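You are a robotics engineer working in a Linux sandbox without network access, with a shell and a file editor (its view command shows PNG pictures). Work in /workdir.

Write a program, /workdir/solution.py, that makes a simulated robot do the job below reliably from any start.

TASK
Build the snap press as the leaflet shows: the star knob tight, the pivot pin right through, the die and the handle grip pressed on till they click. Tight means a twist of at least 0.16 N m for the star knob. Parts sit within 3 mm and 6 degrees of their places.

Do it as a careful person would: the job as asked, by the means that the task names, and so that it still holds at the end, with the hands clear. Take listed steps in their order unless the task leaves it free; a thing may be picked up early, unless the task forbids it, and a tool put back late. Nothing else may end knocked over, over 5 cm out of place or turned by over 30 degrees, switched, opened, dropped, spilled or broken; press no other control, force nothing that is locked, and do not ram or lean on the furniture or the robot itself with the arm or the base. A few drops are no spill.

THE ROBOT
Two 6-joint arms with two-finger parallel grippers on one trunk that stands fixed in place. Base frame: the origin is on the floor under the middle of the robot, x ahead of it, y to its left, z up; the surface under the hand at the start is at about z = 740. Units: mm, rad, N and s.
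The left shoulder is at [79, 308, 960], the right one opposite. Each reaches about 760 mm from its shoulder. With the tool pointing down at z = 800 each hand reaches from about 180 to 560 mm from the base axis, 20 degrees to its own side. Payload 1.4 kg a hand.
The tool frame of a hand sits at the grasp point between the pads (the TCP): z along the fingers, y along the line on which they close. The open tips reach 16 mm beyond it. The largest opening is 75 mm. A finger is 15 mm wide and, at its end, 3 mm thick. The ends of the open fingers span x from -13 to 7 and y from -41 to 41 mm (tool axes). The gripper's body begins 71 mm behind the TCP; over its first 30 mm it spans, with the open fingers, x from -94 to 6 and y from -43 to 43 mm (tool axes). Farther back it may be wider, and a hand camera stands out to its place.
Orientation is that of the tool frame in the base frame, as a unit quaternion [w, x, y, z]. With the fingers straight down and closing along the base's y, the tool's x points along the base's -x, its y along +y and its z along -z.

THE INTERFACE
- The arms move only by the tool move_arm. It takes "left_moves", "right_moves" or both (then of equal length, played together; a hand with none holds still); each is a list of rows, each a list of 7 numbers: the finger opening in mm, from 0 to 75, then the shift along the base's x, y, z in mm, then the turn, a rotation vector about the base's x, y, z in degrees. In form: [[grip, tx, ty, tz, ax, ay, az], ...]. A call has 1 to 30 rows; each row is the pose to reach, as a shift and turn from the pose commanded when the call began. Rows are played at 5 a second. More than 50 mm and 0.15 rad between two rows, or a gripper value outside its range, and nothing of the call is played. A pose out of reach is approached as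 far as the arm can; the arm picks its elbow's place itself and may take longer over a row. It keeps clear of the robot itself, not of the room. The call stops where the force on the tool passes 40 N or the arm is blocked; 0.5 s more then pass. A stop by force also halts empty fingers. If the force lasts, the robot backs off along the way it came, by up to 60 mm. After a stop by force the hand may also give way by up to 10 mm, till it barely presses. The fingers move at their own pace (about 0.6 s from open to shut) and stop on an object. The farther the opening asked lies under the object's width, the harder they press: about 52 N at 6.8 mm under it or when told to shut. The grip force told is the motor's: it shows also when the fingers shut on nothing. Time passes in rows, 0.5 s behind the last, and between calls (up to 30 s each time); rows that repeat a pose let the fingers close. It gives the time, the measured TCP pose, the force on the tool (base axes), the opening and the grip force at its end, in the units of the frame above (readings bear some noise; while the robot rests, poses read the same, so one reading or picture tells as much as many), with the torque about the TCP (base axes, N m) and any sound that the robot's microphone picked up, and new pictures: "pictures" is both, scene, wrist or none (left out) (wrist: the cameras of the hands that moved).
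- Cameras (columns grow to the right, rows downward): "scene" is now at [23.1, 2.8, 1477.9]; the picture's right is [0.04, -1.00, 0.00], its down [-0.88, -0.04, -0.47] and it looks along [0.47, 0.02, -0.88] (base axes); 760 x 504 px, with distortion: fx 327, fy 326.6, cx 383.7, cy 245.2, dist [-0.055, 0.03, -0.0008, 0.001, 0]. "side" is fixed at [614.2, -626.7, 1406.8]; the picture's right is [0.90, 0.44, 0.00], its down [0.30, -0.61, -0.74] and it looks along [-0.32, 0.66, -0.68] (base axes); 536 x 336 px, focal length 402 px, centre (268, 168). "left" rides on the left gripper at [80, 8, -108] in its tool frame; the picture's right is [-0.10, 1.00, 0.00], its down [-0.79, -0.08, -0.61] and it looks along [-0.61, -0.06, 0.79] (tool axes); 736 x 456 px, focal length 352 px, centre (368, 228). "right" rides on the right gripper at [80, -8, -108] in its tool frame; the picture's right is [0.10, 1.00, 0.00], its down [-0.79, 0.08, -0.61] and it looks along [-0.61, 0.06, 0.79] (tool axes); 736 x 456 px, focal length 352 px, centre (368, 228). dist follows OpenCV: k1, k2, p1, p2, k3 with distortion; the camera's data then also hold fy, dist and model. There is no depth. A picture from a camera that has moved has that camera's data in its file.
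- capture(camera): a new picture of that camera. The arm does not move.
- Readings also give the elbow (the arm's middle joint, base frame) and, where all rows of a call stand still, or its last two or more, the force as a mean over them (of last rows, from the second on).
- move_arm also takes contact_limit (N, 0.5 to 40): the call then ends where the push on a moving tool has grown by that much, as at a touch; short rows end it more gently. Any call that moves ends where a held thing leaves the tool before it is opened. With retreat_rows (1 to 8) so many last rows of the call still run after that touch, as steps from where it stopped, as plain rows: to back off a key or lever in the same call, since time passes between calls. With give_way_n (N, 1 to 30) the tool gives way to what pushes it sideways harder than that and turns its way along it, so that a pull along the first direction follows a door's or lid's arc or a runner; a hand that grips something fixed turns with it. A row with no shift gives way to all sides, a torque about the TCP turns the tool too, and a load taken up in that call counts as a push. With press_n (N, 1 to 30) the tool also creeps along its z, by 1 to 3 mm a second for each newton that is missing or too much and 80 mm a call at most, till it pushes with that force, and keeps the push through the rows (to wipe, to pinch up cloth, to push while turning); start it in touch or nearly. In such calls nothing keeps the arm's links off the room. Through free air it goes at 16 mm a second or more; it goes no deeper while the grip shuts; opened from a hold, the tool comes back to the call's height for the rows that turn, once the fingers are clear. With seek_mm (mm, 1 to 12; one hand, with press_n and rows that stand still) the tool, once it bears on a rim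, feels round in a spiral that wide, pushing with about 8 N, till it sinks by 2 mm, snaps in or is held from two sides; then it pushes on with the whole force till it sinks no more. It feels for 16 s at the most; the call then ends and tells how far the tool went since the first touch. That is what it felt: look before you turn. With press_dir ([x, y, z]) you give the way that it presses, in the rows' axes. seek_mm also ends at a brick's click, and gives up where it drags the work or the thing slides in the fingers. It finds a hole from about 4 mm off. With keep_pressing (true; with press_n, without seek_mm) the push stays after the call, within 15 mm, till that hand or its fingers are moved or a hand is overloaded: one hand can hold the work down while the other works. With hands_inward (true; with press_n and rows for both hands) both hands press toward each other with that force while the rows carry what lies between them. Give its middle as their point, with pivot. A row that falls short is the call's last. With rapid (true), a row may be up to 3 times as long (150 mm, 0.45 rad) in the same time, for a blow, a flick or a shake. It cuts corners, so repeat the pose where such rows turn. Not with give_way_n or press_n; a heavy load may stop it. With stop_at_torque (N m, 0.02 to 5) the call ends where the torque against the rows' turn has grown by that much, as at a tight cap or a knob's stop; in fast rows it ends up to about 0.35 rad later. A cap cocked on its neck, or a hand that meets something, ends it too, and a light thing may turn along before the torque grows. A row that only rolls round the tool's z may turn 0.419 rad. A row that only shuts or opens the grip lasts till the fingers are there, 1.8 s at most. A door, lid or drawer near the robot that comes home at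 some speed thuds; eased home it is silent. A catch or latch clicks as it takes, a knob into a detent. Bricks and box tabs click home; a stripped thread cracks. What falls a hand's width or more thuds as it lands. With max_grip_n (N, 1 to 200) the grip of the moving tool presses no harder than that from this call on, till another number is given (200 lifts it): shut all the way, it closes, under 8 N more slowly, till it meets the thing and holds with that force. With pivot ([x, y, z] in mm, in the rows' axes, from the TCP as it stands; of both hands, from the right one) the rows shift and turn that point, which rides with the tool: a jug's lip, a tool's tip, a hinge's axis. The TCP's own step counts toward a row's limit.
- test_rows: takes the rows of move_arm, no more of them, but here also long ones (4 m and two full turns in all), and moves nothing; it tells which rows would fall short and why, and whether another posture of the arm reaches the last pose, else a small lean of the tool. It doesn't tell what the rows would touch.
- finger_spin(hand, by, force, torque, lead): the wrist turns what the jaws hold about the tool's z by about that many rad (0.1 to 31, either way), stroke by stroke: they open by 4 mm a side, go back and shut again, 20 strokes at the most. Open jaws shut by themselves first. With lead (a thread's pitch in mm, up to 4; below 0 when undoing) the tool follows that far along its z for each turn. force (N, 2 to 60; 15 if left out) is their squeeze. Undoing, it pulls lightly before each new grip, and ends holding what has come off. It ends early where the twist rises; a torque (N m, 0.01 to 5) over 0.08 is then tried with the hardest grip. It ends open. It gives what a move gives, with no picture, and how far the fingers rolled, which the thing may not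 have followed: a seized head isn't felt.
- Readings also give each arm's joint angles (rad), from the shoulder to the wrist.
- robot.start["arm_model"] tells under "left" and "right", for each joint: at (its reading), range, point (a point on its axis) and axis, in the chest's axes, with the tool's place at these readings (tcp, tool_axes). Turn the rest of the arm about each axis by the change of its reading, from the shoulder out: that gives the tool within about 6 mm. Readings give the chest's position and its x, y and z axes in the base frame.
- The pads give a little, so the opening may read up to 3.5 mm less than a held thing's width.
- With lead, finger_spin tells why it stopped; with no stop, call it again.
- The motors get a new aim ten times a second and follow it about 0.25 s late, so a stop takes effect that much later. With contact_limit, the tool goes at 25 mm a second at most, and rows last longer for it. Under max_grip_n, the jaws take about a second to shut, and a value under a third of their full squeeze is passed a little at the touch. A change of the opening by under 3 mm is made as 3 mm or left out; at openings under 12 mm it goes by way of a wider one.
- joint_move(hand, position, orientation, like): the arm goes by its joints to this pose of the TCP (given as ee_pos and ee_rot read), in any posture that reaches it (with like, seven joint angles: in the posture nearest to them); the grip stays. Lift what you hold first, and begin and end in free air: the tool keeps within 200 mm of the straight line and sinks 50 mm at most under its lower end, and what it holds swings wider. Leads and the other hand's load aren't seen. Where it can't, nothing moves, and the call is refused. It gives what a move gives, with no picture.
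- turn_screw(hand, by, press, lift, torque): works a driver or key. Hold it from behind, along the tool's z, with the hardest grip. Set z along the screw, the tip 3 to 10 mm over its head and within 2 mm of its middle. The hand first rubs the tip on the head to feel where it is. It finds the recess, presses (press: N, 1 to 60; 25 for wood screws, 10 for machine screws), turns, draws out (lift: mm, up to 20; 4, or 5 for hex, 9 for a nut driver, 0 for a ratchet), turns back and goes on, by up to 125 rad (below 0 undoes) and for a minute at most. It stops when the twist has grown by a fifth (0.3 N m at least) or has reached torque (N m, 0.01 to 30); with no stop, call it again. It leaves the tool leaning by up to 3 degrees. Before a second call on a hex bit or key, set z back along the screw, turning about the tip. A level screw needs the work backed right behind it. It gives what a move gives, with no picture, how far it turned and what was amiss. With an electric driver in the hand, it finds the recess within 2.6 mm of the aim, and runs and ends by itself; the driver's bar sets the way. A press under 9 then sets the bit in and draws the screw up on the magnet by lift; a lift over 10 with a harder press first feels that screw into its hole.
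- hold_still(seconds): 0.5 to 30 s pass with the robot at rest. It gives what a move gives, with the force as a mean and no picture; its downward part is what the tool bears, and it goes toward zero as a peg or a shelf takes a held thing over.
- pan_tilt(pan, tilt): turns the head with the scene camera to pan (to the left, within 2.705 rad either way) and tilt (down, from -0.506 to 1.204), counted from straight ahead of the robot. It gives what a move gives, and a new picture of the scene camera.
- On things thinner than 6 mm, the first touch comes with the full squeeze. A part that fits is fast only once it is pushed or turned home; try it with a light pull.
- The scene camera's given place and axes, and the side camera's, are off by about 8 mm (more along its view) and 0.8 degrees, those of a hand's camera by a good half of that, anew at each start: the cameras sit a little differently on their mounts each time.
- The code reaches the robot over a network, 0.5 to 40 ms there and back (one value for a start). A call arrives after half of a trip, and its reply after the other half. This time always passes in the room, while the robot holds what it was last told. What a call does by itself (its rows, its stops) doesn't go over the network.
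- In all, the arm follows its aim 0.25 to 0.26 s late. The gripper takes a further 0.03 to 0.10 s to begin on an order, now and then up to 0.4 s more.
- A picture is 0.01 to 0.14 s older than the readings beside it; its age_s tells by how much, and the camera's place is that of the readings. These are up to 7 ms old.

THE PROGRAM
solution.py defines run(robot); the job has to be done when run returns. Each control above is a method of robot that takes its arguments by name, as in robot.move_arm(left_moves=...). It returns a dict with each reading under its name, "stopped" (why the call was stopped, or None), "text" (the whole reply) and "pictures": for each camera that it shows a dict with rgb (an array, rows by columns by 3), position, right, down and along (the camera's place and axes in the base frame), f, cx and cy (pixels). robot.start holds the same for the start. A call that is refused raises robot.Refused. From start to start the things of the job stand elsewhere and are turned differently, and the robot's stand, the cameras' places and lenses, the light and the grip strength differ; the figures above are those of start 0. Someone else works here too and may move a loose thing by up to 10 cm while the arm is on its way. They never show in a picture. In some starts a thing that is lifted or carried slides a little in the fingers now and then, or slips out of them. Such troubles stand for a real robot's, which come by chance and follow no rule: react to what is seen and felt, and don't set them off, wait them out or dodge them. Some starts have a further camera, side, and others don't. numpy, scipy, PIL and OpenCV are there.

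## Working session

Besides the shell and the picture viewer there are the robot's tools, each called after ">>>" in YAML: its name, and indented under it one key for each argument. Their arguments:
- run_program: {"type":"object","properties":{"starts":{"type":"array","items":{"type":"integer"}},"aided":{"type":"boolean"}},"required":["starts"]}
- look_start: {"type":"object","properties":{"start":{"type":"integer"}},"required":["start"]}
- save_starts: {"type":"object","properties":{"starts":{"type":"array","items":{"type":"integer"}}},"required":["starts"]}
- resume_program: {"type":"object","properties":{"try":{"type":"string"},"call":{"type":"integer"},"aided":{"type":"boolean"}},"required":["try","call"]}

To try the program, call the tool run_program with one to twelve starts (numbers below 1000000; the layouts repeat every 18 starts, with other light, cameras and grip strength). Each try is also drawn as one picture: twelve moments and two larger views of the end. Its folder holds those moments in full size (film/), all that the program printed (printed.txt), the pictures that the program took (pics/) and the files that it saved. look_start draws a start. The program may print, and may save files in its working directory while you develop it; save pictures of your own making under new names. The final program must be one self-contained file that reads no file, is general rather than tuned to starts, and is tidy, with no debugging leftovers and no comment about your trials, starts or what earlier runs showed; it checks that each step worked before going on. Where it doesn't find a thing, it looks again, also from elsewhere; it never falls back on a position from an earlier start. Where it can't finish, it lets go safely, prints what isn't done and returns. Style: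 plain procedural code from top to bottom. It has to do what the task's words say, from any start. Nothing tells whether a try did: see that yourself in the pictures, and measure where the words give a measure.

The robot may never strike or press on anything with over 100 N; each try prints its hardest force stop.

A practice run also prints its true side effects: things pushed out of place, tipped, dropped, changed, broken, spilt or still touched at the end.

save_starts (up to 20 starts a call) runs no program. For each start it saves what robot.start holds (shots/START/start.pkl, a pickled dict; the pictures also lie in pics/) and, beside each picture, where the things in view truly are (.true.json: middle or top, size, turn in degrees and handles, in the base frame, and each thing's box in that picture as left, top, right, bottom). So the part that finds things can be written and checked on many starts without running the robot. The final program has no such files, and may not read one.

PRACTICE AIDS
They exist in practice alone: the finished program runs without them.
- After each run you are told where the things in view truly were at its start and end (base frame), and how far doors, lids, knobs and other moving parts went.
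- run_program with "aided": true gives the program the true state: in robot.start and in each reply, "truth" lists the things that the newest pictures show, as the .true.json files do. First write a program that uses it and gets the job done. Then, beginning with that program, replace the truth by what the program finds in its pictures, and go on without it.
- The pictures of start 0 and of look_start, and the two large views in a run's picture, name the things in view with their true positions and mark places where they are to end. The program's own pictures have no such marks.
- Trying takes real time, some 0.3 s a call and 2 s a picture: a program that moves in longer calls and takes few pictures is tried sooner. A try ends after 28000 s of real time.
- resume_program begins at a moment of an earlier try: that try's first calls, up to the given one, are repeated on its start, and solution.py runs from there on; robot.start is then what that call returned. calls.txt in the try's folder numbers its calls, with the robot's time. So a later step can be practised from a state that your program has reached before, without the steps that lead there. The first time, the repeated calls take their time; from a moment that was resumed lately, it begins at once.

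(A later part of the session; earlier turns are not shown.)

```bash
cd /workdir; cat src/c_vision.py src/d_arm.py src/e_plan.py
```

```text
# ------------------------------------------------------------------ pictures

def paint_score(colours, paint):
    """How well colours suit a paint, from 0 to 1."""
    r, g, b = colours[..., 0], colours[..., 1], colours[..., 2]
    top = np.maximum(np.maximum(r, g), b) + 8
    if paint == 'green':
        return ramp((g - np.maximum(r, b * 1.04)) / top, .03, .13) * ramp((g - r) / top, .1, .25)
    if paint == 'red':
        return ramp((r - np.maximum(g, b)) / top, .3, .5) * ramp((g - b) / top, .2, .1)
    if paint == 'brass':
        return ramp((np.minimum(g, r) - b) / top, .25, .42) * ramp((r - g) / top, -.1, 0)
    if paint == 'wood':
        return ramp((r - b) / top, .1, .2) * ramp((r - g) / top, .3, .2)
    if paint == 'board':
        return ramp((b - r) / top, -.12, 0) * ramp((g - b) / top, .2, .1)
    if paint in ('steel', 'coil', 'black', 'finger', 'paper'):
        return ramp((top - 8 - np.minimum(np.minimum(r, g), b)) / (top + 15), .42, .25)
    return np.ones_like(r)


def project(view, X):
    """Pixels of points given in the camera's frame."""
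    return X[..., :2] / np.maximum(X[..., 2:], 1e-3) * view['f'] + view['centre']


def in_picture(view, X, border=4):
    uv = project(view, X)
    return (X[..., 2] > 25) & np.all((uv > border) & (uv < np.array(view['rgb'].shape[1::-1]) - 1 - border), -1)


def ray_entry(solid_, eye, rays):
    """At what multiple of their length rays enter a solid; infinite where they miss it."""
    entry = np.full(len(rays), np.inf)
    middle = solid_['middle'] - eye
    near = np.nonzero(middle @ middle - (rays @ middle) ** 2 / np.sum(rays * rays, 1) < solid_['radius'] ** 2)[0]
    if len(near):
        planes = solid_['planes']
        slope = rays[near] @ planes[:, :3].T + 1e-12
        t = -(planes[:, :3] @ eye + planes[:, 3]) / slope
        first, last = np.where(slope < 0, t, -np.inf).max(1), np.where(slope > 0, t, np.inf).min(1)
        entry[near] = np.where((first < last) & (last > 0), first, np.inf)
    return entry


def outline(view, model, T, others=(), spacing=4.):
    """Points on the visible edges of a model at pose T in the camera's frame, with their normals."""
    V, ends, kind = model['V'], model['ends'], model['kind']
    facing = np.einsum('ekj,ej->ek', model['normals'], unit(inv(T)[:3, 3] - V[ends[:, 0]]))
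    rim = (facing[:, 0] * facing[:, 1] < 0) & (kind != DRAWN)
    shown = rim | (kind == CREASE) & (facing.min(1) > .12) | (kind == DRAWN) & (facing[:, 0] > .2)
    shown = np.nonzero(shown & (model['paint'] != PAINTS.index('none')))[0]
    A, B = apply(T, V[ends[shown, 0]]), apply(T, V[ends[shown, 1]])
    length = norm(np.cross(B - A, unit(A + B))) * view['f'] / np.maximum((A[:, 2] + B[:, 2]) / 2, 60)
    run_up = np.cumsum(length)
    stations = np.arange(spacing / 2, length.sum(), spacing)
    k = np.minimum(np.searchsorted(run_up, stations), len(length) - 1)
    X = B[k] - (B - A)[k] * ((run_up[k] - stations) / length[k])[:, None]
    inside = in_picture(view, X)
    edge, along, X = shown[k][inside], (B - A)[k][inside], X[inside]

    def flat(direction):
        return (direction - X * direction[:, 2:] / X[:, 2:])[:, :2]
    normal = unit(flat(along))[:, ::-1] * [1, -1]
    outward = np.where(kind[edge, None] == DRAWN, model['normals'][edge, 1], model['normals'][edge].sum(1))
    normal *= np.where(np.sum(normal * flat(outward @ T[:3, :3].T), 1) < 0, -1, 1)[:, None]

    # One ray just inside each edge tells if it is hidden, one just outside what lies behind it.
    n, aside = len(X), np.c_[normal, np.zeros(len(X))] * X[:, 2:] / view['f']
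    rays = np.vstack([X - .3 * aside, X + 1.5 * aside])
    clear = 1 - .8 / norm(X) - .004 * (kind[edge] == DRAWN)
    seen, behind, depth = np.ones(n, bool), np.zeros(n, int), np.full(n, np.inf)
    for j, (other, place) in enumerate([(model, T)] + list(others)):
        eye, local = inv(place)[:3, 3], rays @ place[:3, :3]
        for number, solid_ in enumerate(other['solids']):
            entry = ray_entry(solid_, eye, local)
            if j == 0:
                entry[np.tile(model['owner'][edge] == number, 2)] = np.inf
            seen &= (entry[:n] > clear) & (entry[n:] > .96)
            behind[entry[n:] < depth] = solid_['paint']
            depth = np.minimum(depth, entry[n:])
    paint = model['paint'][edge]
    faint = (kind[edge] != DRAWN) & (~rim[edge] | (behind == paint))
    seen &= ~(faint & rim[edge] & (depth < 1.012))
    points = dict(X=apply(inv(T), X), uv=project(view, X), normal=normal, paint=paint, faint=faint, edge=edge)
    return {key: value[seen] for key, value in points.items()}


def edge_gate(paint, inner, outer):
    """How well the colours on the two sides of an edge suit a thing of this paint."""
    within, beyond = paint_score(inner, paint), paint_score(outer, paint)
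    darker = ramp((outer.mean(-1) - inner.mean(-1)) / (outer.mean(-1) + 10), -.05, .25)
    if paint in ('green', 'red', 'brass', 'board', 'wood', 'paper'):
        return within * (1 - .9 * beyond)
    if paint in ('black', 'finger'):
        return within * np.maximum(.3 + .7 * darker, 1 - beyond)
    return darker if paint == 'hole' else within


def find_edges(view, points, reach):
    """The best edges along each point's normal: their offsets in pixels, and their weights."""
    s, normal = np.arange(-reach - 4, reach + 4.01, .5), points['normal']
    colour = 0
    for k in (-1, 0, 1):
        P = (points['uv'] + k * normal[:, ::-1] * [-1, 1])[:, None] + normal[:, None] * s[:, None]
        colour = colour + cv2.remap(view['image'], P.astype(np.float32), None, cv2.INTER_LINEAR,
                                    borderMode=cv2.BORDER_REPLICATE) / 3
    change = colour[:, 3:] - colour[:, :-3]
    grey = change.mean(2)
    slope = np.sqrt(grey ** 2 + 3 * np.mean((change - grey[..., None]) ** 2, 2))
    s, colour = (s[3:] + s[:-3]) / 2, (colour[:, 1:-2] + colour[:, 2:-1]) / 2
    before, peak, after = slope[:, 4:-6], slope[:, 5:-5], slope[:, 6:-4]
    offset = s[5:-5] + .25 * np.clip((after - before) / np.maximum(2 * peak - before - after, 1e-6), -1, 1)
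    inner, outer = colour[:, :-10], colour[:, 10:]
    contrast = peak / (12 + .12 * np.maximum(inner.mean(2), outer.mean(2)))
    weight = contrast ** 2 / (contrast ** 2 + .25) * ((peak >= before) & (peak > after))
    weight *= ramp(peak / (cv2.dilate(slope, np.ones((1, 13), np.uint8))[:, 5:-5] + 1e-3), .1, .6)
    for paint in np.unique(points['paint']):
        i, name = points['paint'] == paint, PAINTS[paint]
        weight[i] *= np.where(points['faint'][i, None], .4 * paint_score(inner[i], name) * paint_score(outer[i], name),
                              .03 + .97 * edge_gate(name, inner[i], outer[i]))
    best = np.argsort(-weight, 1)[:, :5]
    return np.take_along_axis(offset, best, 1), np.take_along_axis(weight, best, 1)


def pull(view, points, edges, T, blur):
    """How the edges found pull on a model at pose T: normal equations for a step, and their support."""
    X, (offset, weight) = apply(T, points['X']), edges
    moved = np.sum((project(view, X) - points['uv']) * points['normal'], 1)
    near = weight * np.exp(-.5 * ((offset - moved[:, None]) / blur) ** 2)
    total = near.sum(1)
    miss = (near * offset).sum(1) / np.maximum(total, 1e-9) - moved
    trust = total / (total + .25) / (blur ** 2 + 1)
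    by_shift = np.c_[points['normal'], -np.sum(points['normal'] * X[:, :2], 1) / X[:, 2]] * view['f'] / X[:, 2:]
    by_shift = by_shift @ T[:3, :3]
    J = np.c_[by_shift, np.cross(points['X'], by_shift)]
    return J.T @ (J * trust[:, None]), J.T @ (trust * miss), near.max(1)[~points['faint']]


WIDE = ((20, (10, 7, 5)), (10, (4, 3, 2)), (5, (2, 1.2, 1)))
NEAR = ((8, (4, 3, 2)), (5, (2, 1.2, 1)))
FINE = ((4, (1.5, 1)),)


def shot(view, camera, slack, others=()):
    """A picture for fitting: its camera's pose, that pose's covariance, and what else stands in it."""
    return dict(view=view, look=inv(camera), slack=slack, others=[(m, inv(camera) @ T) for m, T in others])


def fit(model, T, doubt, shots, rounds=NEAR, prior=None):
    """Lays a model onto the edges in several pictures, from pose T.

    The pose is known beforehand as prior, with covariance doubt. Gives the pose, its covariance,
    the share of its outline that lies on edges, and what each picture says by itself.
    """
    prior, known = T if prior is None else prior, np.linalg.inv(doubt)
    each = [dict(shot=s, T=s['look'] @ T, H=np.zeros((6, 6)), g=np.zeros(6), support=np.zeros(0)) for s in shots]
    H = known
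    for reach, blurs in rounds:
        live = []
        for e in each:
            e['points'] = outline(e['shot']['view'], model, e['T'], e['shot']['others'])
            if len(e['points']['X']) >= 6:
                e['edges'] = find_edges(e['shot']['view'], e['points'], reach)
                live.append(e)
        for blur in np.repeat(blurs, 3):
            H, g = known, -known @ gap(prior, T)
            for e in live:
                e['H'], e['g'], e['support'] = pull(e['shot']['view'], e['points'], e['edges'], e['T'], blur)
                e['g'] = e['g'] + e['H'] @ gap(e['shot']['look'] @ T, e['T'])
                carry = adjoint(inv(e['T']))
                e['slack'] = carry @ e['shot']['slack'] @ carry.T
                e['share'] = np.linalg.inv(np.eye(6) + e['H'] @ e['slack'])
                H, g = H + e['share'] @ e['H'], g + e['share'] @ e['g']
            move = np.linalg.solve(H, g)
            T = T @ step(move)
            for e in live:
                e['g'] = e['g'] - e['H'] @ move
                e['T'] = e['shot']['look'] @ T @ step(e['slack'] @ e['share'] @ e['g'])
    support = np.concatenate([e['support'] for e in each] + [np.zeros(0)])
    return dict(T=T, doubt=np.linalg.inv(H), score=support.sum() / (len(support) + 4), count=len(support), each=each)


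# ------------------------------------------------------------------ the arms' geometry

SIDE = {'left': 1, 'right': -1}
OTHER = {'left': 'right', 'right': 'left'}
DOWN = ry(180)
LINKS = [(2, shift(0, 0, 0)), (1, shift(20, 0, 0)), (1, shift(0, 0, 264)),
         (1, shift(245, 0, 60)), (0, shift(0, 0, -74)), (2, shift(0, 0, 0))]
UPPER, FORE, CROOK = 264, math.hypot(245, 60), math.atan2(245, 60)
FLANGE = shift(-44, 0, -166.3) @ DOWN
LOW = np.array([-2.5, -1.536, -1.536, -3.107, -1.536, -2.059])
HIGH = np.array([2.5, 2.059, 1.483, -.035, 1.536, 2.059])
MIDDLE = np.array([0, .3, .1, -.6, 0, 0])
MASSES = [(1, (0, 0, 132), 1.2), (2, (122, 0, 30), .9), (3, (0, 0, 0), .4), (4, (0, 0, 0), .35),
          (6, (-44, 0, -90), .7)]

# What is calibrated for each arm, and how far off each figure may be at first.
FOOT, TOOL, OFFSET, SCALE, SAG, SLACK = (slice(k, k + 6) for k in range(0, 36, 6))
DOUBT = np.r_[[20] * 3, [.02] * 3, [6] * 3, [.015] * 3, [.045] * 6, [.008] * 6,
              [1e-5, .002, .004, .005, .005, 1e-5], [.0015] * 6]
USUAL = np.zeros(36)
USUAL[SAG] = 0, .001, .004, .005, .005, 0


def chain(q):
    """Frames of the six links and the tool, seen from the arm's foot."""
    q = np.asarray(q, float)
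    T, frames = np.eye(4), []
    for k, (axis, link) in enumerate(LINKS):
        T = T @ link @ spin(axis, q[..., k])
        frames.append(T)
    return np.stack(frames + [T @ FLANGE], -3)


def unchain(T):
    """Joint angles for tool poses seen from the arm's foot, and their room to the limits."""
    wrist = (T @ inv(FLANGE))[..., :3, 3]
    yaw = np.arctan2(wrist[..., 1], wrist[..., 0])
    M = spin(2, -yaw) @ T @ DOWN
    pitch = np.arctan2(M[..., 0, 2], M[..., 2, 2])
    x = np.hypot(wrist[..., 0], wrist[..., 1]) + 74 * np.sin(pitch) - 20
    z = wrist[..., 2] + 74 * np.cos(pitch)
    span = np.hypot(x, z)
    bend = np.arccos(np.clip((span ** 2 - UPPER ** 2 - FORE ** 2) / (2 * UPPER * FORE), -1, 1))
    shoulder = np.arctan2(x, z) - np.arctan2(FORE * np.sin(bend), UPPER + FORE * np.cos(bend))
    elbow = bend - CROOK
    q = np.stack([yaw, shoulder, elbow, pitch - shoulder - elbow,
                  -np.arcsin(np.clip(M[..., 1, 2], -1, 1)), np.arctan2(M[..., 1, 0], M[..., 1, 1])], -1)
    return q, np.minimum(joint_room(q), (UPPER + FORE - span) / 100)


def joint_room(q):
    return np.minimum(q - LOW, HIGH - q).min(-1)


def screws(frames):
    """How the tool shifts and turns for each joint's turn: six columns in the frames' axes."""
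    axes = np.array([frames[k, :3, axis] for k, (axis, _) in enumerate(LINKS)])
    return np.c_[np.cross(axes, frames[6, :3, 3] - frames[:6, :3, 3]), axes].T


def weight_torques(q, load):
    """The torques in N m with which the arm's weight, and a load in kg, pull on the joints."""
    frames = chain(q)
    axes = screws(frames)[3:].T
    torque = np.zeros(6)
    for link, centre, mass in MASSES + [(6, (0, 0, 0), load)]:
        lever = apply(frames[link], centre) - frames[:6, :3, 3]
        torque += (np.arange(6) <= link) * np.sum(np.cross(lever, -UP * mass * .00981) * axes, 1)
    return torque


def error_terms(q, way, load):
    """What each joint's offset, scale, sag and slack are multiplied by."""
    return np.array([np.ones(6), q - MIDDLE, weight_torques(q, load), way])


def joint_error(arm, q, way=np.zeros(6), load=0):
    """How far the joints truly stand from their readings q."""
    return np.sum(arm['model'][OFFSET.start:].reshape(4, 6) * error_terms(q, way, load), 0)


def foot(arm):
    return state['site'] @ arm['foot'] @ step(arm['model'][FOOT])


def frames_at(arm, q):
    """Link and tool frames in the work frame, for true joint angles."""
    frames = foot(arm) @ chain(q)
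    frames[..., 6, :, :] = frames[..., 6, :, :] @ step(arm['model'][TOOL])
    return frames


def tool_at(arm, q):
    return frames_at(arm, q)[..., 6, :, :]


def joints_for(arm, T):
    """True joint angles for tool poses in the work frame, and their room to the limits."""
    q, room = unchain(inv(foot(arm)) @ T @ inv(step(arm['model'][TOOL])))
    read = q - arm['model'][OFFSET]
    span = np.sqrt(UPPER ** 2 + FORE ** 2 + 2 * UPPER * FORE * np.cos(read[..., 2] + CROOK))
    return q, np.minimum(np.minimum(room, joint_room(read)), (UPPER + FORE - span) / 100)


def read_joints(reply, hand):
    """A hand's joint readings in the convention of chain(), sharpened by its position reading."""
    s, r = SIDE[hand], reply[hand + '_joint angles']
    q = np.array([-s * r[0], r[1], r[3] - math.pi / 2, r[4] - math.pi / 2, s * (r[5] - math.pi / 2), s * r[6]])
    frames = shift(60, 300 * s, 960) @ chain(q)
    J = screws(frames)[:3]
    miss = reply[hand + '_ee_pos'] - frames[6, :3, 3]
    return q + J.T @ np.linalg.solve(J @ J.T + np.eye(3) * 300 ** 2, miss)


# ------------------------------------------------------------------ keeping clear

def block(x0, x1, y0, y1, z0, z1):
    return build(solid(slab(x0, x1, y0, y1, z0, z1), 'none'))


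def finger_balls():
    """Balls that fill the finger on the +y side, for a closed hand."""
    balls = []
    for z in (12.5, 8, 2, -5, -13, -23, -35, -48, -70):
        front, back, outer = (np.interp(-z, -FINGER[:, 0], FINGER[:, k]) for k in (1, 2, 3))
        r = max(outer / 2, 1.6)
        count = min(4, int((front - back) / 7) + 2)
        balls += [(x, r, z, r) for x in np.linspace(back + r, front + 1 - r, count)]
    return np.array(balls)


FINGER_BALLS = finger_balls()
HAND_BALLS = np.array([(x, y, -80, 17) for x in (-81, -56, -31, -7) for y in (-34, -11, 11, 34)]
                      + [(-44, 0, z, 34) for z in (-110, -135, -160)] + [(-85, 0, -105, 22)]
                      + [(x, 0, -128, 11) for x in (0, 20, 40, 60)] + [(87, 0, -118, 26)], float)
LINK_BALLS = {3: [(0, 0, 0, 46), (0, 0, -74, 40), (62, 0, -70, 44)],
              2: [(x, 0, 60, 46) for x in (0, 60, 120, 180)],
              1: [(0, 0, z, 50) for z in (264, 210, 140, 70, 0)]}
STAND = block(-300, 100, -300, 300, -130, -65)
POLE = block(-90, 30, -50, 50, 890, 1600)
FAR = 40.


def balls_at(arm, q, opening, held=None):
    """Centres and radii of the balls that stand for an arm, for rows of joint angles (and of openings)."""
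    frames = frames_at(arm, np.atleast_2d(q))
    groups = [(6, FINGER_BALLS), (6, FINGER_BALLS * [1, -1, 1, 1]), (6, HAND_BALLS)]
    if held:
        skin = apply(held['T'], MODELS[held['name']]['skin'])
        groups.append((6, np.c_[skin, np.zeros(len(skin))]))
    groups += [(link, np.array(balls, float)) for link, balls in LINK_BALLS.items()]
    centres = [placed(frames[:, link], balls[:, :3]) for link, balls in groups]
    apart = frames[:, None, 6, :3, 1] * np.reshape(opening, (-1, 1, 1)) / 2
    centres[:2] = centres[0] + apart, centres[1] - apart
    return np.concatenate(centres, 1), np.concatenate([balls[:, 3] for _, balls in groups])


def distance_to(world, points, radii=0.):
    """How far balls are from the nearest solid of the world, up to FAR."""
    flat, radii = points.reshape(-1, 3), np.broadcast_to(radii, points.shape[:-1]).ravel()
    best, reach = np.full(len(flat), FAR), radii + FAR
    for model, T in world:
        corners = apply(T, model['V'])
        low, high = corners.min(0), corners.max(0)
        near = np.nonzero(flat[:, 2] < high[2] + reach)[0]
        for k in (1, 0):
            near = near[np.abs(flat[near, k] - (low[k] + high[k]) / 2) < (high[k] - low[k]) / 2 + reach[near]]
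        local = apply(inv(T), flat[near])
        for solid_ in model['solids']:
            corner = solid_['corner']
            x, y, z = (np.abs(local - solid_['middle'])[:, solid_['order']] - solid_['half'] + [corner, corner, 0]).T
            side = np.hypot(np.maximum(x, 0), np.maximum(y, 0)) + np.minimum(np.maximum(x, y), 0) - corner
            away = np.hypot(np.maximum(side, 0), np.maximum(z, 0)) + np.minimum(np.maximum(side, z), 0)
            best[near] = np.minimum(best[near], away - radii[near])
    return best.reshape(points.shape[:-1])


def surroundings(*without):
    """Everything that an arm must not touch, as models with their poses."""
    things = [(MODELS[name], T) for name, T in state['things'].items() if name not in without]
    robot = [(STAND, foot(arm)) for arm in state['arms'].values()] + [(POLE, state['site'])]
    return things + robot + list(state['fixtures'].values())


def clearance(arm, q, world, opening=None, held=None, alone=False, beside=None):
    """The least gap between an arm and the world, itself and (unless alone) the other arm."""
    centres, radii = balls_at(arm, q, arm['opening'] if opening is None else opening, held)
    least = distance_to(world, centres[:, :-3], radii[:-3]).min(1)
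    hand = np.nonzero(radii > 10)[0][:-sum(map(len, LINK_BALLS.values()))]
    pairs = [(hand, centres[:, -3:], radii[-3:] - 15)]
    if not alone:
        other = state['arms'][OTHER[arm['hand']]]
        theirs, sizes = balls_at(other, other['q'] if beside is None else beside, other['width'])
        near = (sizes > 4) & (norm(theirs[0, :, None] - centres[:, -11]).min(1) < 400)
        pairs.append((np.nonzero(radii > 4)[0], theirs[:, near], sizes[near] + 15))
    for mine, theirs, sizes in pairs:
        if len(sizes):
            a = centres[:, mine]
            square = np.sum(a * a, -1)[..., None] + np.sum(theirs ** 2, -1)[:, None] - 2 * a @ np.swapaxes(theirs, 1, 2)
            least = np.minimum(least, (np.sqrt(np.maximum(square, 0)) - radii[mine, None] - sizes).min((1, 2)))
    return least


LEVERAGE = np.array([600, 600, 450, 260, 190, 130])


def travel(a, b):
    """About how far any point of an arm goes between two sets of joint angles."""
    return norm((a - b) * LEVERAGE)


def find_path(arm, goal, world, margin):
    """Joint angles that lead clear of everything from where the arm is to goal, or None."""
    def gaps(q):
        return clearance(arm, q, world, held=arm['held'])
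    ends = np.array([arm['q'], goal])
    end_gaps = gaps(ends)

    def free(a, b):
        q = np.linspace(a, b, int(travel(a, b) / 12) + 2)
        wanted = np.min([g - 1.5 + .12 * travel(q, e) for e, g in zip(ends, end_gaps)], 0)
        return np.all(gaps(q) >= np.minimum(wanted, margin))
    if free(*ends):
        return list(ends)
    nodes = [ends]
    for T in tool_at(arm, ends):
        inward = unit((foot(arm)[:3, 3] - T[:3, 3]) * [1, 1, 0])
        q, room = joints_for(arm, np.array([pose(None, UP * up + inward * back) @ T for up, back in
                                            zip(*grid([30, 70, 120, 180, 240], [0, 40, 100]))]))
        nodes.append(q[room > .02])
    nodes.append(np.linspace(*ends, 7)[rng.integers(0, 7, 90)] + rng.normal(0, .3, (90, 6)) - [0, .25, 0, 0, 0, 0])
    nodes.append(np.linspace(*ends, 3)[rng.integers(0, 3, 20)] * [1, 0, 0, 0, 0, 1] + [0, -.1, -.1, -.3, 0, 0])
    extra = np.vstack(nodes[1:])
    extra = extra[joint_room(extra - arm['model'][OFFSET]) > .03]
    nodes = np.vstack([ends, extra[gaps(extra) > margin]])
    length = travel(nodes[:, None], nodes) + 60
    tried = set()
    for _ in range(150):
        cost, before = dijkstra(length, indices=0, return_predecessors=True)
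        if cost[1] > 1e5:
            break
        route = [1]
        while route[0]:
            route.insert(0, before[route[0]])
        for a, b in zip(route, route[1:]):
            if (a, b) not in tried and not free(nodes[a], nodes[b]):
                length[a, b] = length[b, a] = 1e6
                break
            tried.add((a, b))
        else:
            return list(nodes[route])
    return None
```

```bash
cd /workdir; cat src/f_move.py src/g_calib.py src/h_find.py
```

```text
# ------------------------------------------------------------------ moving

STIFFNESS = np.array([80, 80, 80, 10, 10, 10.])


class Setback(Exception):
    """Something did not go as planned; the step may be tried again."""


def take_readings(reply):
    """Notes where both arms are after a call."""
    for hand, arm in state['arms'].items():
        read = read_joints(reply, hand)
        arm['way'] = np.clip(arm['way'] + (read - arm.get('read', read)) / .004, -1, 1)
        arm['read'], arm['width'] = read, float(reply[hand + '_grip_width'])
        arm['force'] = state['site'][:3, :3] @ reply[hand + '_contact_force']
        arm['moment'] = state['site'][:3, :3] @ reply[hand + '_moment']
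        place_arm(arm)


def place_arm(arm):
    arm['q'] = arm['read'] + joint_error(arm, arm['read'], arm['way'], arm['load'])
    arm['T'] = tool_at(arm, arm['q'])
    if arm['held']:
        state['things'][arm['held']['name']] = arm['T'] @ arm['held']['T']


def droop(arm, q):
    """How far the soft joints give under the weight of what the hand holds."""
    return (weight_torques(q, arm['load']) - weight_torques(q, 0)) / STIFFNESS


def aim_for(arm, q):
    """What the joints have to be told, to stand truly at q."""
    return q - joint_error(arm, q - arm['model'][OFFSET], load=arm['load']) - droop(arm, q)


def play(arm, aims, openings=None, **options):
    """Commands a row of joint readings, one after the other. Gives the robot's last reply."""
    openings = np.broadcast_to(arm['opening'] if openings is None else openings, len(aims))
    poses = arm['foot'] @ chain(np.asarray(aims))[:, 6]
    for first in range(0, len(poses), 30):
        start = arm['foot'] @ chain(arm['aim'])[6]
        rows = [np.r_[opening, T[:3, 3] - start[:3, 3], np.degrees(rotvec(T[:3, :3] @ start[:3, :3].T))].tolist()
                for T, opening in zip(poses[first:first + 30], openings[first:])]
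        reply = state['robot'].move_arm(**{arm['hand'] + '_moves': rows}, **options)
        take_readings(reply)
        arm['aim'], arm['opening'] = np.array(aims[first + len(rows) - 1]), rows[-1][0]
        state['heard'] += reply['text']
        trace(arm, rows, reply)  #DBG
        if reply['stopped'] or 'out of reach' in reply['text']:
            arm['aim'] = arm['read']
            break
    return reply


def rows_between(a, b, pace):
    """Joint angles from a to b, near enough to each other for one row each."""
    T = chain(np.linspace(a, b, 21))[:, 6]
    moved = norm(np.diff(T[:, :3, 3], axis=0)).max() * 20
    turned = norm(rotvec(T[1:, :3, :3] @ np.swapaxes(T[:-1, :3, :3], 1, 2))).max() * 20
    return list(np.linspace(a, b, int(max(moved / pace, turned / min(.135, pace / 150))) + 2)[1:])


def move_to(arm, q, margin=15, **options):
    """Takes an arm through free air to the true joint angles q."""
    world = surroundings(arm['held'] and arm['held']['name'])
    path = find_path(arm, q, world, margin) or find_path(arm, q, world, margin / 2)
    if path is None:
        raise Setback('no free way for the %s arm' % arm['hand'])
    corners, aims = [arm['aim']] + [aim_for(arm, q) for q in path[1:]], []
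    for a, b in zip(corners, corners[1:]):
        rows = rows_between(a, b, 30 if arm['held'] else 42)
        aims += [(a + rows[0]) / 2] + rows[:-1] + [(b + ([a] + rows)[-2]) / 2, b]
    reply = play(arm, aims + aims[-1:], **options)
    if reply['stopped']:
        raise Setback('the %s arm was stopped: %s' % (arm['hand'], reply['stopped']))
    return reply


def commanded(arm):
    """The pose that the tool has been told to take."""
    q = arm['q']
    for _ in range(3):
        q = q + arm['aim'] - aim_for(arm, q)
    return tool_at(arm, q)


def follow(arm, poses, **options):
    """Commands the tool through poses, one row each."""
    q, room = joints_for(arm, np.array(poses))
    if room.min() < -.02:
        raise Setback('the %s arm does not reach far enough' % arm['hand'])
    return play(arm, [aim_for(arm, angles) for angles in q], **options)


def glide(arm, T, pace=10, **options):
    """Commands the tool along a straight line to pose T."""
    start = commanded(arm)
    way = gap(start, T)
    rows = int(max(norm(way[:3]) / pace, norm(way[3:]) / .1)) + 1
    return follow(arm, [start @ step(way * k / rows) for k in range(1, rows + 1)], **options)


def settle(arm, T, within=1.):
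    """Makes up for what the soft joints leave between the tool and pose T."""
    for _ in range(5):
        miss = gap(arm['T'], T)
        if norm(miss[:3]) < within and norm(miss[3:]) < within * .01:
            break
        glide(arm, commanded(arm) @ step(.8 * miss))


def set_opening(arm, opening, **options):
    return play(arm, [arm['aim']] * 2, opening, **options)


def park(arm):
    q = np.array([.75 * SIDE[arm['hand']], -.2, .25, -.25, 0, 0])
    if travel(arm['q'], q) > 30:
        move_to(arm, q)


def bear(arm, poses, force, point, torque=np.zeros(3), **options):
    """Commands poses, and so much beyond them that the soft joints push with a force at a point."""
    aims = [arm['aim']]
    for q in joints_for(arm, np.array(poses))[0]:
        frames = frames_at(arm, q)
        wrench = np.r_[force, np.cross(point - frames[6, :3, 3], force) + 1000 * torque] / 1000
        aims += rows_between(aims[-1], aim_for(arm, q) + screws(frames).T @ wrench / STIFFNESS, 20)
    return play(arm, aims[1:], **options)


# ------------------------------------------------------------------ calibrating the arms on the press

POSTURE_SLACK = spread(.4, .1)
RIGID = spread(.05, .02)


def nominal_mount(hand):
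    s = SIDE[hand]
    along, right = unit([-.61, -.06 * s, .79]), np.array([-.0985 * s, .995, 0])
    right = unit(right - along * (along @ right))
    return pose(np.array([right, np.cross(along, right), along]).T, (80, 8 * s, -108))


def new_view(rgb, f, centre, **more):
    return dict(rgb=rgb, image=rgb.astype(np.float32), f=float(f), centre=np.array(centre, float) - .5, **more)


def arms_as_balls(*hands):
    return [balls_at(arm, arm['q'], arm['opening']) for arm in map(state['arms'].get, hands)]


def take_view(arm):
    """A picture of a hand's camera, with all that is needed to tell where it was taken."""
    picture = state['robot'].capture(camera=arm['hand'])['pictures'][arm['hand']]
    other = state['arms'][OTHER[arm['hand']]]
    return new_view(picture['rgb'], picture['f'], (picture['cx'], picture['cy']), hand=arm['hand'],
                    read=arm['read'], way=arm['way'], load=arm['load'], width=min(arm['width'], 75),
                    arms=arms_as_balls(other['hand']), partner=(round(other['width']), other['T']))


def camera_of(view):
    """A view's camera pose by its arm's calibration, and how that pose depends on the calibration."""
    arm = state['arms'][view['hand']]
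    terms = error_terms(view['read'], view['way'], view['load'])
    frames = chain(view['read'] + np.sum(arm['model'][OFFSET.start:].reshape(4, 6) * terms, 0))
    eye = step(arm['model'][TOOL]) @ arm['mount']
    to_tool = adjoint(inv(eye)) @ adjoint(pose(frames[6, :3, :3].T))
    by_joint = to_tool @ screws(frames)
    J = np.hstack([adjoint(inv(frames[6] @ eye)), adjoint(inv(arm['mount']))] + [by_joint * row for row in terms])
    return foot(arm) @ frames[6] @ eye, J


def camera_doubt(view):
    J = camera_of(view)[1]
    return J @ state['arms'][view['hand']]['doubt'] @ J.T + POSTURE_SLACK


def fingers_in(view, camera):
    """The hand's own fingers as a thing that stands in its picture."""
    return fingers(round(view['width'])), camera @ inv(state['arms'][view['hand']]['mount'])


def world_shot(view, *without, slack=POSTURE_SLACK * 2, camera=None):
    """A view made ready for fitting a thing in the work frame."""
    others = [(MODELS[name], T) for name, T in state['things'].items() if name not in without]
    if 'hand' not in view:
        return shot(view, view['camera'], spread(2, .25), others)
    camera = camera_of(view)[0] if camera is None else camera
    width, T = view['partner']
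    return shot(view, camera, slack, others + [fingers_in(view, camera), (fingers(width), T)])


def find_mount(arm, views):
    """Finds where the camera sits on the hand from the fingers in its pictures."""
    nominal = nominal_mount(arm['hand'])
    carry = adjoint(nominal)
    doubt = carry @ spread(5, .4) @ carry.T
    shots = [shot(view, nominal, RIGID) for view in views]
    tries = [fit(fingers(75), shift(0, y, z), doubt, shots[:2], WIDE, np.eye(4)) for y in (-5, 0, 5) for z in (-5, 0, 5)]
    found = fit(fingers(75), max(tries, key=lambda t: t['score'])['T'], doubt, shots, NEAR, np.eye(4))
    note('mount', arm['hand'], found['score'], gap(nominal, inv(found['T']) @ nominal))  #DBG
    arm['mount'] = inv(found['T']) @ nominal


def sight_press(view):
    """Measures a view's camera pose on the press, and notes it for the calibration if it is sound."""
    picture, doubt = world_shot(view, 'press', slack=RIGID), camera_doubt(view)
    camera = inv(picture['look'])
    unsure = math.sqrt(np.trace(doubt[3:5, 3:5]) + np.trace(doubt[:2, :2]) / 250 ** 2)
    starts = [np.eye(4)]
    if unsure > .025:
        turns = grid(*[np.arange(-3, 4) * .055] * 2)
        starts = [camera @ step([0, 0, 0, a, b, 0]) @ picture['look']
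                  for a, b in zip(*turns) if math.hypot(a, b) < 2.5 * unsure]
    doubt = adjoint(camera) @ doubt @ adjoint(camera).T * 2
    rounds = WIDE if unsure > .008 else NEAR
    tries = [fit(MODELS['press'], T, doubt, [picture], rounds[:2], np.eye(4)) for T in starts]
    found = fit(MODELS['press'], max(tries, key=merit)['T'], doubt, [picture], FINE, np.eye(4))
    note('sight', view['hand'], round(unsure / DEG, 2), round(found['score'], 2), found['count'])  #DBG
    if found['score'] < .4 or found['count'] < (150 if unsure > .025 else 40):
        return False
    seen = found['each'][0]
    carry = adjoint(inv(seen['T']))
    H, g = carry.T @ seen['H'] @ carry, -carry.T @ seen['g']
    share = np.linalg.inv(np.eye(6) + H @ POSTURE_SLACK)
    view['sighting'] = inv(picture['look'] @ found['T']), share @ H, share @ g
    return True


def merit(found):
    return found['score'] * found['count'] ** .25


def calibrate(arm):
    """Fits an arm's errors to all its sightings of the press; those that disagree count less."""
    for turn in range(4):
        H = np.diag(DOUBT ** -2.)
        g = H @ (USUAL - arm['model'])
        for view in arm['sightings']:
            (camera, J), (seen, A, b) = camera_of(view), view['sighting']
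            b = b - A @ gap(seen, camera)
            view['misfit'] = b @ np.linalg.solve(A + np.linalg.inv(spread(50, 10)), b)
            weight = 1 / (1 + view['misfit'] / 25) if turn else 1
            H, g = H + weight * J.T @ A @ J, g + weight * J.T @ b
        arm['doubt'] = np.linalg.inv(H)
        arm['model'] = arm['model'] + arm['doubt'] @ g
    place_arm(arm)


def learn_from(view):
    """Improves the arm's calibration with a new view, if the press shows in it."""
    if sight_press(view):
        arm = state['arms'][view['hand']]
        arm['sightings'].append({key: view[key] for key in ('hand', 'read', 'way', 'load', 'sighting')})
        calibrate(arm)
    return view


# ------------------------------------------------------------------ finding things

def edge_maps(view):
    """For eight directions: how clear an edge across that direction lies at or beside each pixel."""
    if 'edges' not in view:
        image = cv2.GaussianBlur(view['image'], (0, 0), .7)
        slopes = [cv2.Sobel(image, -1, *d, scale=.22) for d in ((1, 0), (0, 1))]
        x, y = [s * math.sqrt(3) + s.mean(2, keepdims=True) * (1 - math.sqrt(3)) for s in slopes]
        level = (12 + .12 * cv2.dilate(image.mean(2), np.ones((5, 5), np.uint8))) ** 2
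        straight, slanted = np.mean(x * x - y * y, 2) / level, np.mean(2 * x * y, 2) / level
        strength, maps = np.hypot(straight, slanted), []
        for a in np.arange(8) * np.pi / 4:
            lined_up = ramp((straight * math.cos(a) + slanted * math.sin(a)) / (strength + 1e-6), .3, .85)
            maps.append(cv2.dilate(lined_up * strength / (strength + .25), np.ones((3, 3), np.uint8)))
        view['edges'] = (np.array(maps) * 255).astype(np.uint8)
    return view['edges']


def paint_map(view, paint):
    if paint not in view:
        image = cv2.GaussianBlur(view['image'], (0, 0), .8)
        score = paint_score(image, paint)
        if paint in ('black', 'hole'):
            score = score * ramp(image.mean(2) / np.median(image.mean(2)), 1, .55)
        view[paint] = (score * 255).astype(np.uint8)
    return view[paint]


def match(model, T, shots, offsets):
    """How well a model's outline suits the pictures at pose T shifted by each of the offsets."""
    total, count = np.zeros(len(offsets)), 0
    for picture in shots:
        view, here = picture['view'], picture['look'] @ T
        points = outline(view, model, here, picture['others'], 4)
        middle, size = apply(here, model['middle']), np.array(view['rgb'].shape[1::-1])
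        moved = np.round(project(view, middle + offsets @ picture['look'][:3, :3].T) - project(view, middle)).astype(int)

        def sample(image, uv, layer=0):
            uv = np.round(uv).astype(int)
            index = (layer * size[1] + uv[:, 1]) * size[0] + uv[:, 0]
            return image.take(index + (moved[:, 1:] * size[0] + moved[:, :1]), mode='clip') * np.float32(1 / 255)
        for paint in np.unique(points['paint']):
            keep = (points['paint'] == paint) & ~points['faint']
            uv, normal, name = points['uv'][keep], points['normal'][keep], PAINTS[paint]
            layer = np.round(np.arctan2(normal[:, 1], normal[:, 0]) * 8 / np.pi).astype(int) % 8
            gate = sample(paint_map(view, name), uv - 2.5 * normal)
            if name in ('green', 'red', 'brass', 'black', 'board', 'paper'):
                gate = gate * (1 - .8 * sample(paint_map(view, name), uv + 3 * normal))
            total += np.sum(sample(edge_maps(view), uv, layer) * gate, 1)
            count += len(uv)
    return total / (count + 6)


def square(reach, spacing):
    return np.array(grid(*[np.arange(-reach, reach + .1, spacing)] * 2, [0])).T


def peaks(score, apart, most):
    """Rows and columns of a map's highest local maxima, the highest first."""
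    rows, columns = np.nonzero((score >= cv2.dilate(score, np.ones((apart, apart), np.uint8))) & (score > .02))
    return [(rows[k], columns[k]) for k in np.argsort(-score[rows, columns])[:most]]


def scene_view(pan, tilt):
    """An undistorted picture of the scene camera."""
    reply = state['robot'].pan_tilt(pan=pan, tilt=tilt)
    picture = reply['pictures']['scene']
    f, cx, cy = picture['f'], picture['cx'], picture['cy']
    lens = np.array([[f, 0, cx - .5], [0, picture.get('fy', f), cy - .5], [0, 0, 1]])
    ideal = np.array([[f, 0, cx - .5], [0, f, cy - .5], [0, 0, 1]])
    rgb = cv2.undistort(picture['rgb'], lens, np.array(picture.get('dist', np.zeros(5)), float), None, ideal)
    axes = Rotation.from_matrix(np.array([picture['right'], picture['down'], picture['along']]).T).as_matrix()
    return new_view(rgb, f, (cx, cy), camera=state['site'] @ pose(axes, picture['position']), arms=arms_as_balls(*SIDE))


def locate_press(view):
    """The press's pose in a scene view, or None."""
    picture, model, guesses = shot(view, view['camera'], RIGID), MODELS['press'], []
    green = cv2.GaussianBlur(paint_map(view, 'green').astype(np.float32) / 255, (0, 0), 9)
    offsets = square(72, 4)
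    for row, column in peaks(green, 31, 5):
        ray = view['camera'][:3, :3] @ np.r_[((column, row) - view['centre']) / view['f'], 1]
        spot = (view['camera'][:3, 3] - ray * (view['camera'][2, 3] - 15) / ray[2]) * [1, 1, 0]
        for yaw in range(0, 360, 6):
            score = match(model, pose(None, spot) @ rz(yaw), [picture], offsets)
            guesses.append((score.max(), pose(None, spot + offsets[score.argmax()]) @ rz(yaw)))
    guesses.sort(key=lambda guess: -guess[0])
    tries = [fit(model, T, spread((20, 20, 15), (1, 1, 5)), [picture], WIDE) for _, T in guesses[:12]]
    found = max(tries, key=merit, default=None)
    note('press', np.array([g[0] for g in guesses[:5]]), np.array([t['score'] for t in tries]), found['count'])  #DBG
    return found['T'] if found and found['score'] > .4 else None


def find_press():
    """Looks for the press with the scene camera and ties the work frame to it."""
    for pan, tilt in ((.05, 1.02), (.4, .95), (-.35, .95), (0, .75), (0, 1.2)):
        view = scene_view(pan, tilt)
        T = locate_press(view)
        if T is not None:
            level = pose(None, T[:3, 3]) @ spin(2, math.atan2(T[1, 0], T[0, 0]))
            state['site'] = inv(level) @ state['site']
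            for arm in state['arms'].values():
                place_arm(arm)
            view.update(camera=inv(T) @ view['camera'], arms=arms_as_balls(*SIDE))
            state['things']['press'] = np.eye(4)
            return view
    raise Setback('the press was not found')


def facing(azimuth, lean, bank=0):
    """Tool orientations: fingers down, leaning forward and to the side, turned to an azimuth."""
    return rz(azimuth) @ ry(-np.asarray(lean)) @ rx(bank) @ DOWN


def bearing(arm, point):
    towards = np.asarray(point) - foot(arm)[:3, 3]
    return np.degrees(np.arctan2(towards[..., 1], towards[..., 0]))


def viewing_poses(arm, points, orientations, distances, aside=0.):
    """Tool poses that show each point at its distance in the clear upper part of the picture."""
    T = orientations.copy()
    sight = unit(np.c_[np.broadcast_to(aside, len(T)), np.full(len(T), -.3), np.ones(len(T))])
    seen = apply(arm['mount'], sight * np.reshape(distances, (-1, 1)))
    T[:, :3, 3] = points - (T[:, :3, :3] @ seen[..., None])[..., 0]
    return T


def clear_of_fingers(arm, X):
    """Whether points in the camera's frame show in the picture and not behind the open fingers."""
    uv = X[..., :2] / np.maximum(X[..., 2:], 1e-3)
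    between = (np.abs(uv[..., 0]) < .17) & (uv[..., 1] < .3)
    return (X[..., 2] > 60) & (np.abs(uv[..., 0]) < .98) & (uv[..., 1] > -.6) & ((uv[..., 1] < -.12) | between)


def plan_survey(arm, cells, need, count):
    """Chooses views that together show the cells of the table, and the press for calibrating."""
    n = 1500
    points = cells[rng.choice(len(cells), n, p=need / need.sum())]
    points[:n // 4] = rng.normal(0, 40, (n // 4, 3))
    turned = facing(bearing(arm, points) + rng.uniform(-70, 70, n), rng.uniform(-20, 40, n), rng.uniform(-20, 20, n))
    T = viewing_poses(arm, points, turned, rng.uniform(280, 460, n))
    q, room = joints_for(arm, T)
    q, T = q[room > .12], T[room > .12]
    free = clearance(arm, q, surroundings()) > 35
    q, looks = q[free], inv(T[free] @ arm['mount'])

    def worth(points):
        X = placed(looks, points)
        return clear_of_fingers(arm, X) * ramp(norm(X), 620, 330)
    shows, press = worth(cells), worth(MODELS['press']['skin']).mean(1)
    chosen, novel = [int(np.argmax(press + .1 * shows.mean(1)))], np.ones(len(q))
    while len(chosen) < count:
        need *= 1 - .6 * shows[chosen[-1]]
        novel *= ramp(norm(q - q[chosen[-1]]), 0, 1.1)
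        gain = shows @ need
        chosen.append(int(np.argmax((gain / gain.max() + .5 * press) * novel ** .5)))
    route = chosen[:1]
    while len(route) < count:
        route.append(min(set(chosen) - set(route), key=lambda k: travel(q[k], q[route[-1]])))
    return T[free][route]


def look_from(arm, T, **options):
    """Takes the open hand to a pose and gives its view from there."""
    move_to(arm, joints_for(arm, T)[0], **options)
    return take_view(arm)


def survey():
    """Takes both hand cameras over the table. Calibrates the arms and gives the views."""
    cells = np.array(grid(np.arange(-270, 300, 30), np.arange(-480, 481, 30), [0., 70.])).T
    need, views = 1 / (1 + off_board(cells) / 100), []
    for hand, arm in state['arms'].items():
        share = need * ramp(cells[:, 1] * SIDE[hand], -200, 0)
        mine = []
        for T in plan_survey(arm, cells, share, 13):
            try:
                mine.append(look_from(arm, T, margin=30))
            except Setback as setback:
                print(setback)
                continue
            learn_from(mine[-1])
        park(arm)
        find_mount(arm, mine)
        calibrate(arm)
        for _ in range(2):
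            arm['sightings'] = [view for view in mine if sight_press(view)]
            calibrate(arm)
        note('misfit', np.array([v['misfit'] for v in arm['sightings']]))  #DBG
        if len(arm['sightings']) < 4:
            raise Setback('the %s arm could not be calibrated' % hand)
        views += mine
    return views


def set_up(robot):
    state.update(robot=robot, arms={}, things={}, fixtures={}, heard='', site=shift(0, 0, TABLE_Z - 740))
    state['fixtures']['table'] = block(-2000, 2000, -2000, 2000, -60, TABLE_Z), np.eye(4)
    for hand, side in SIDE.items():
        state['arms'][hand] = dict(hand=hand, foot=shift(60, 300 * side, 960), model=USUAL.copy(), doubt=np.diag(DOUBT ** 2),
                                   mount=nominal_mount(hand), sightings=[], way=np.zeros(6), held=None, load=0, opening=75.)
    take_readings(robot.start)
    for arm in state['arms'].values():
        arm['aim'] = arm['read']
```

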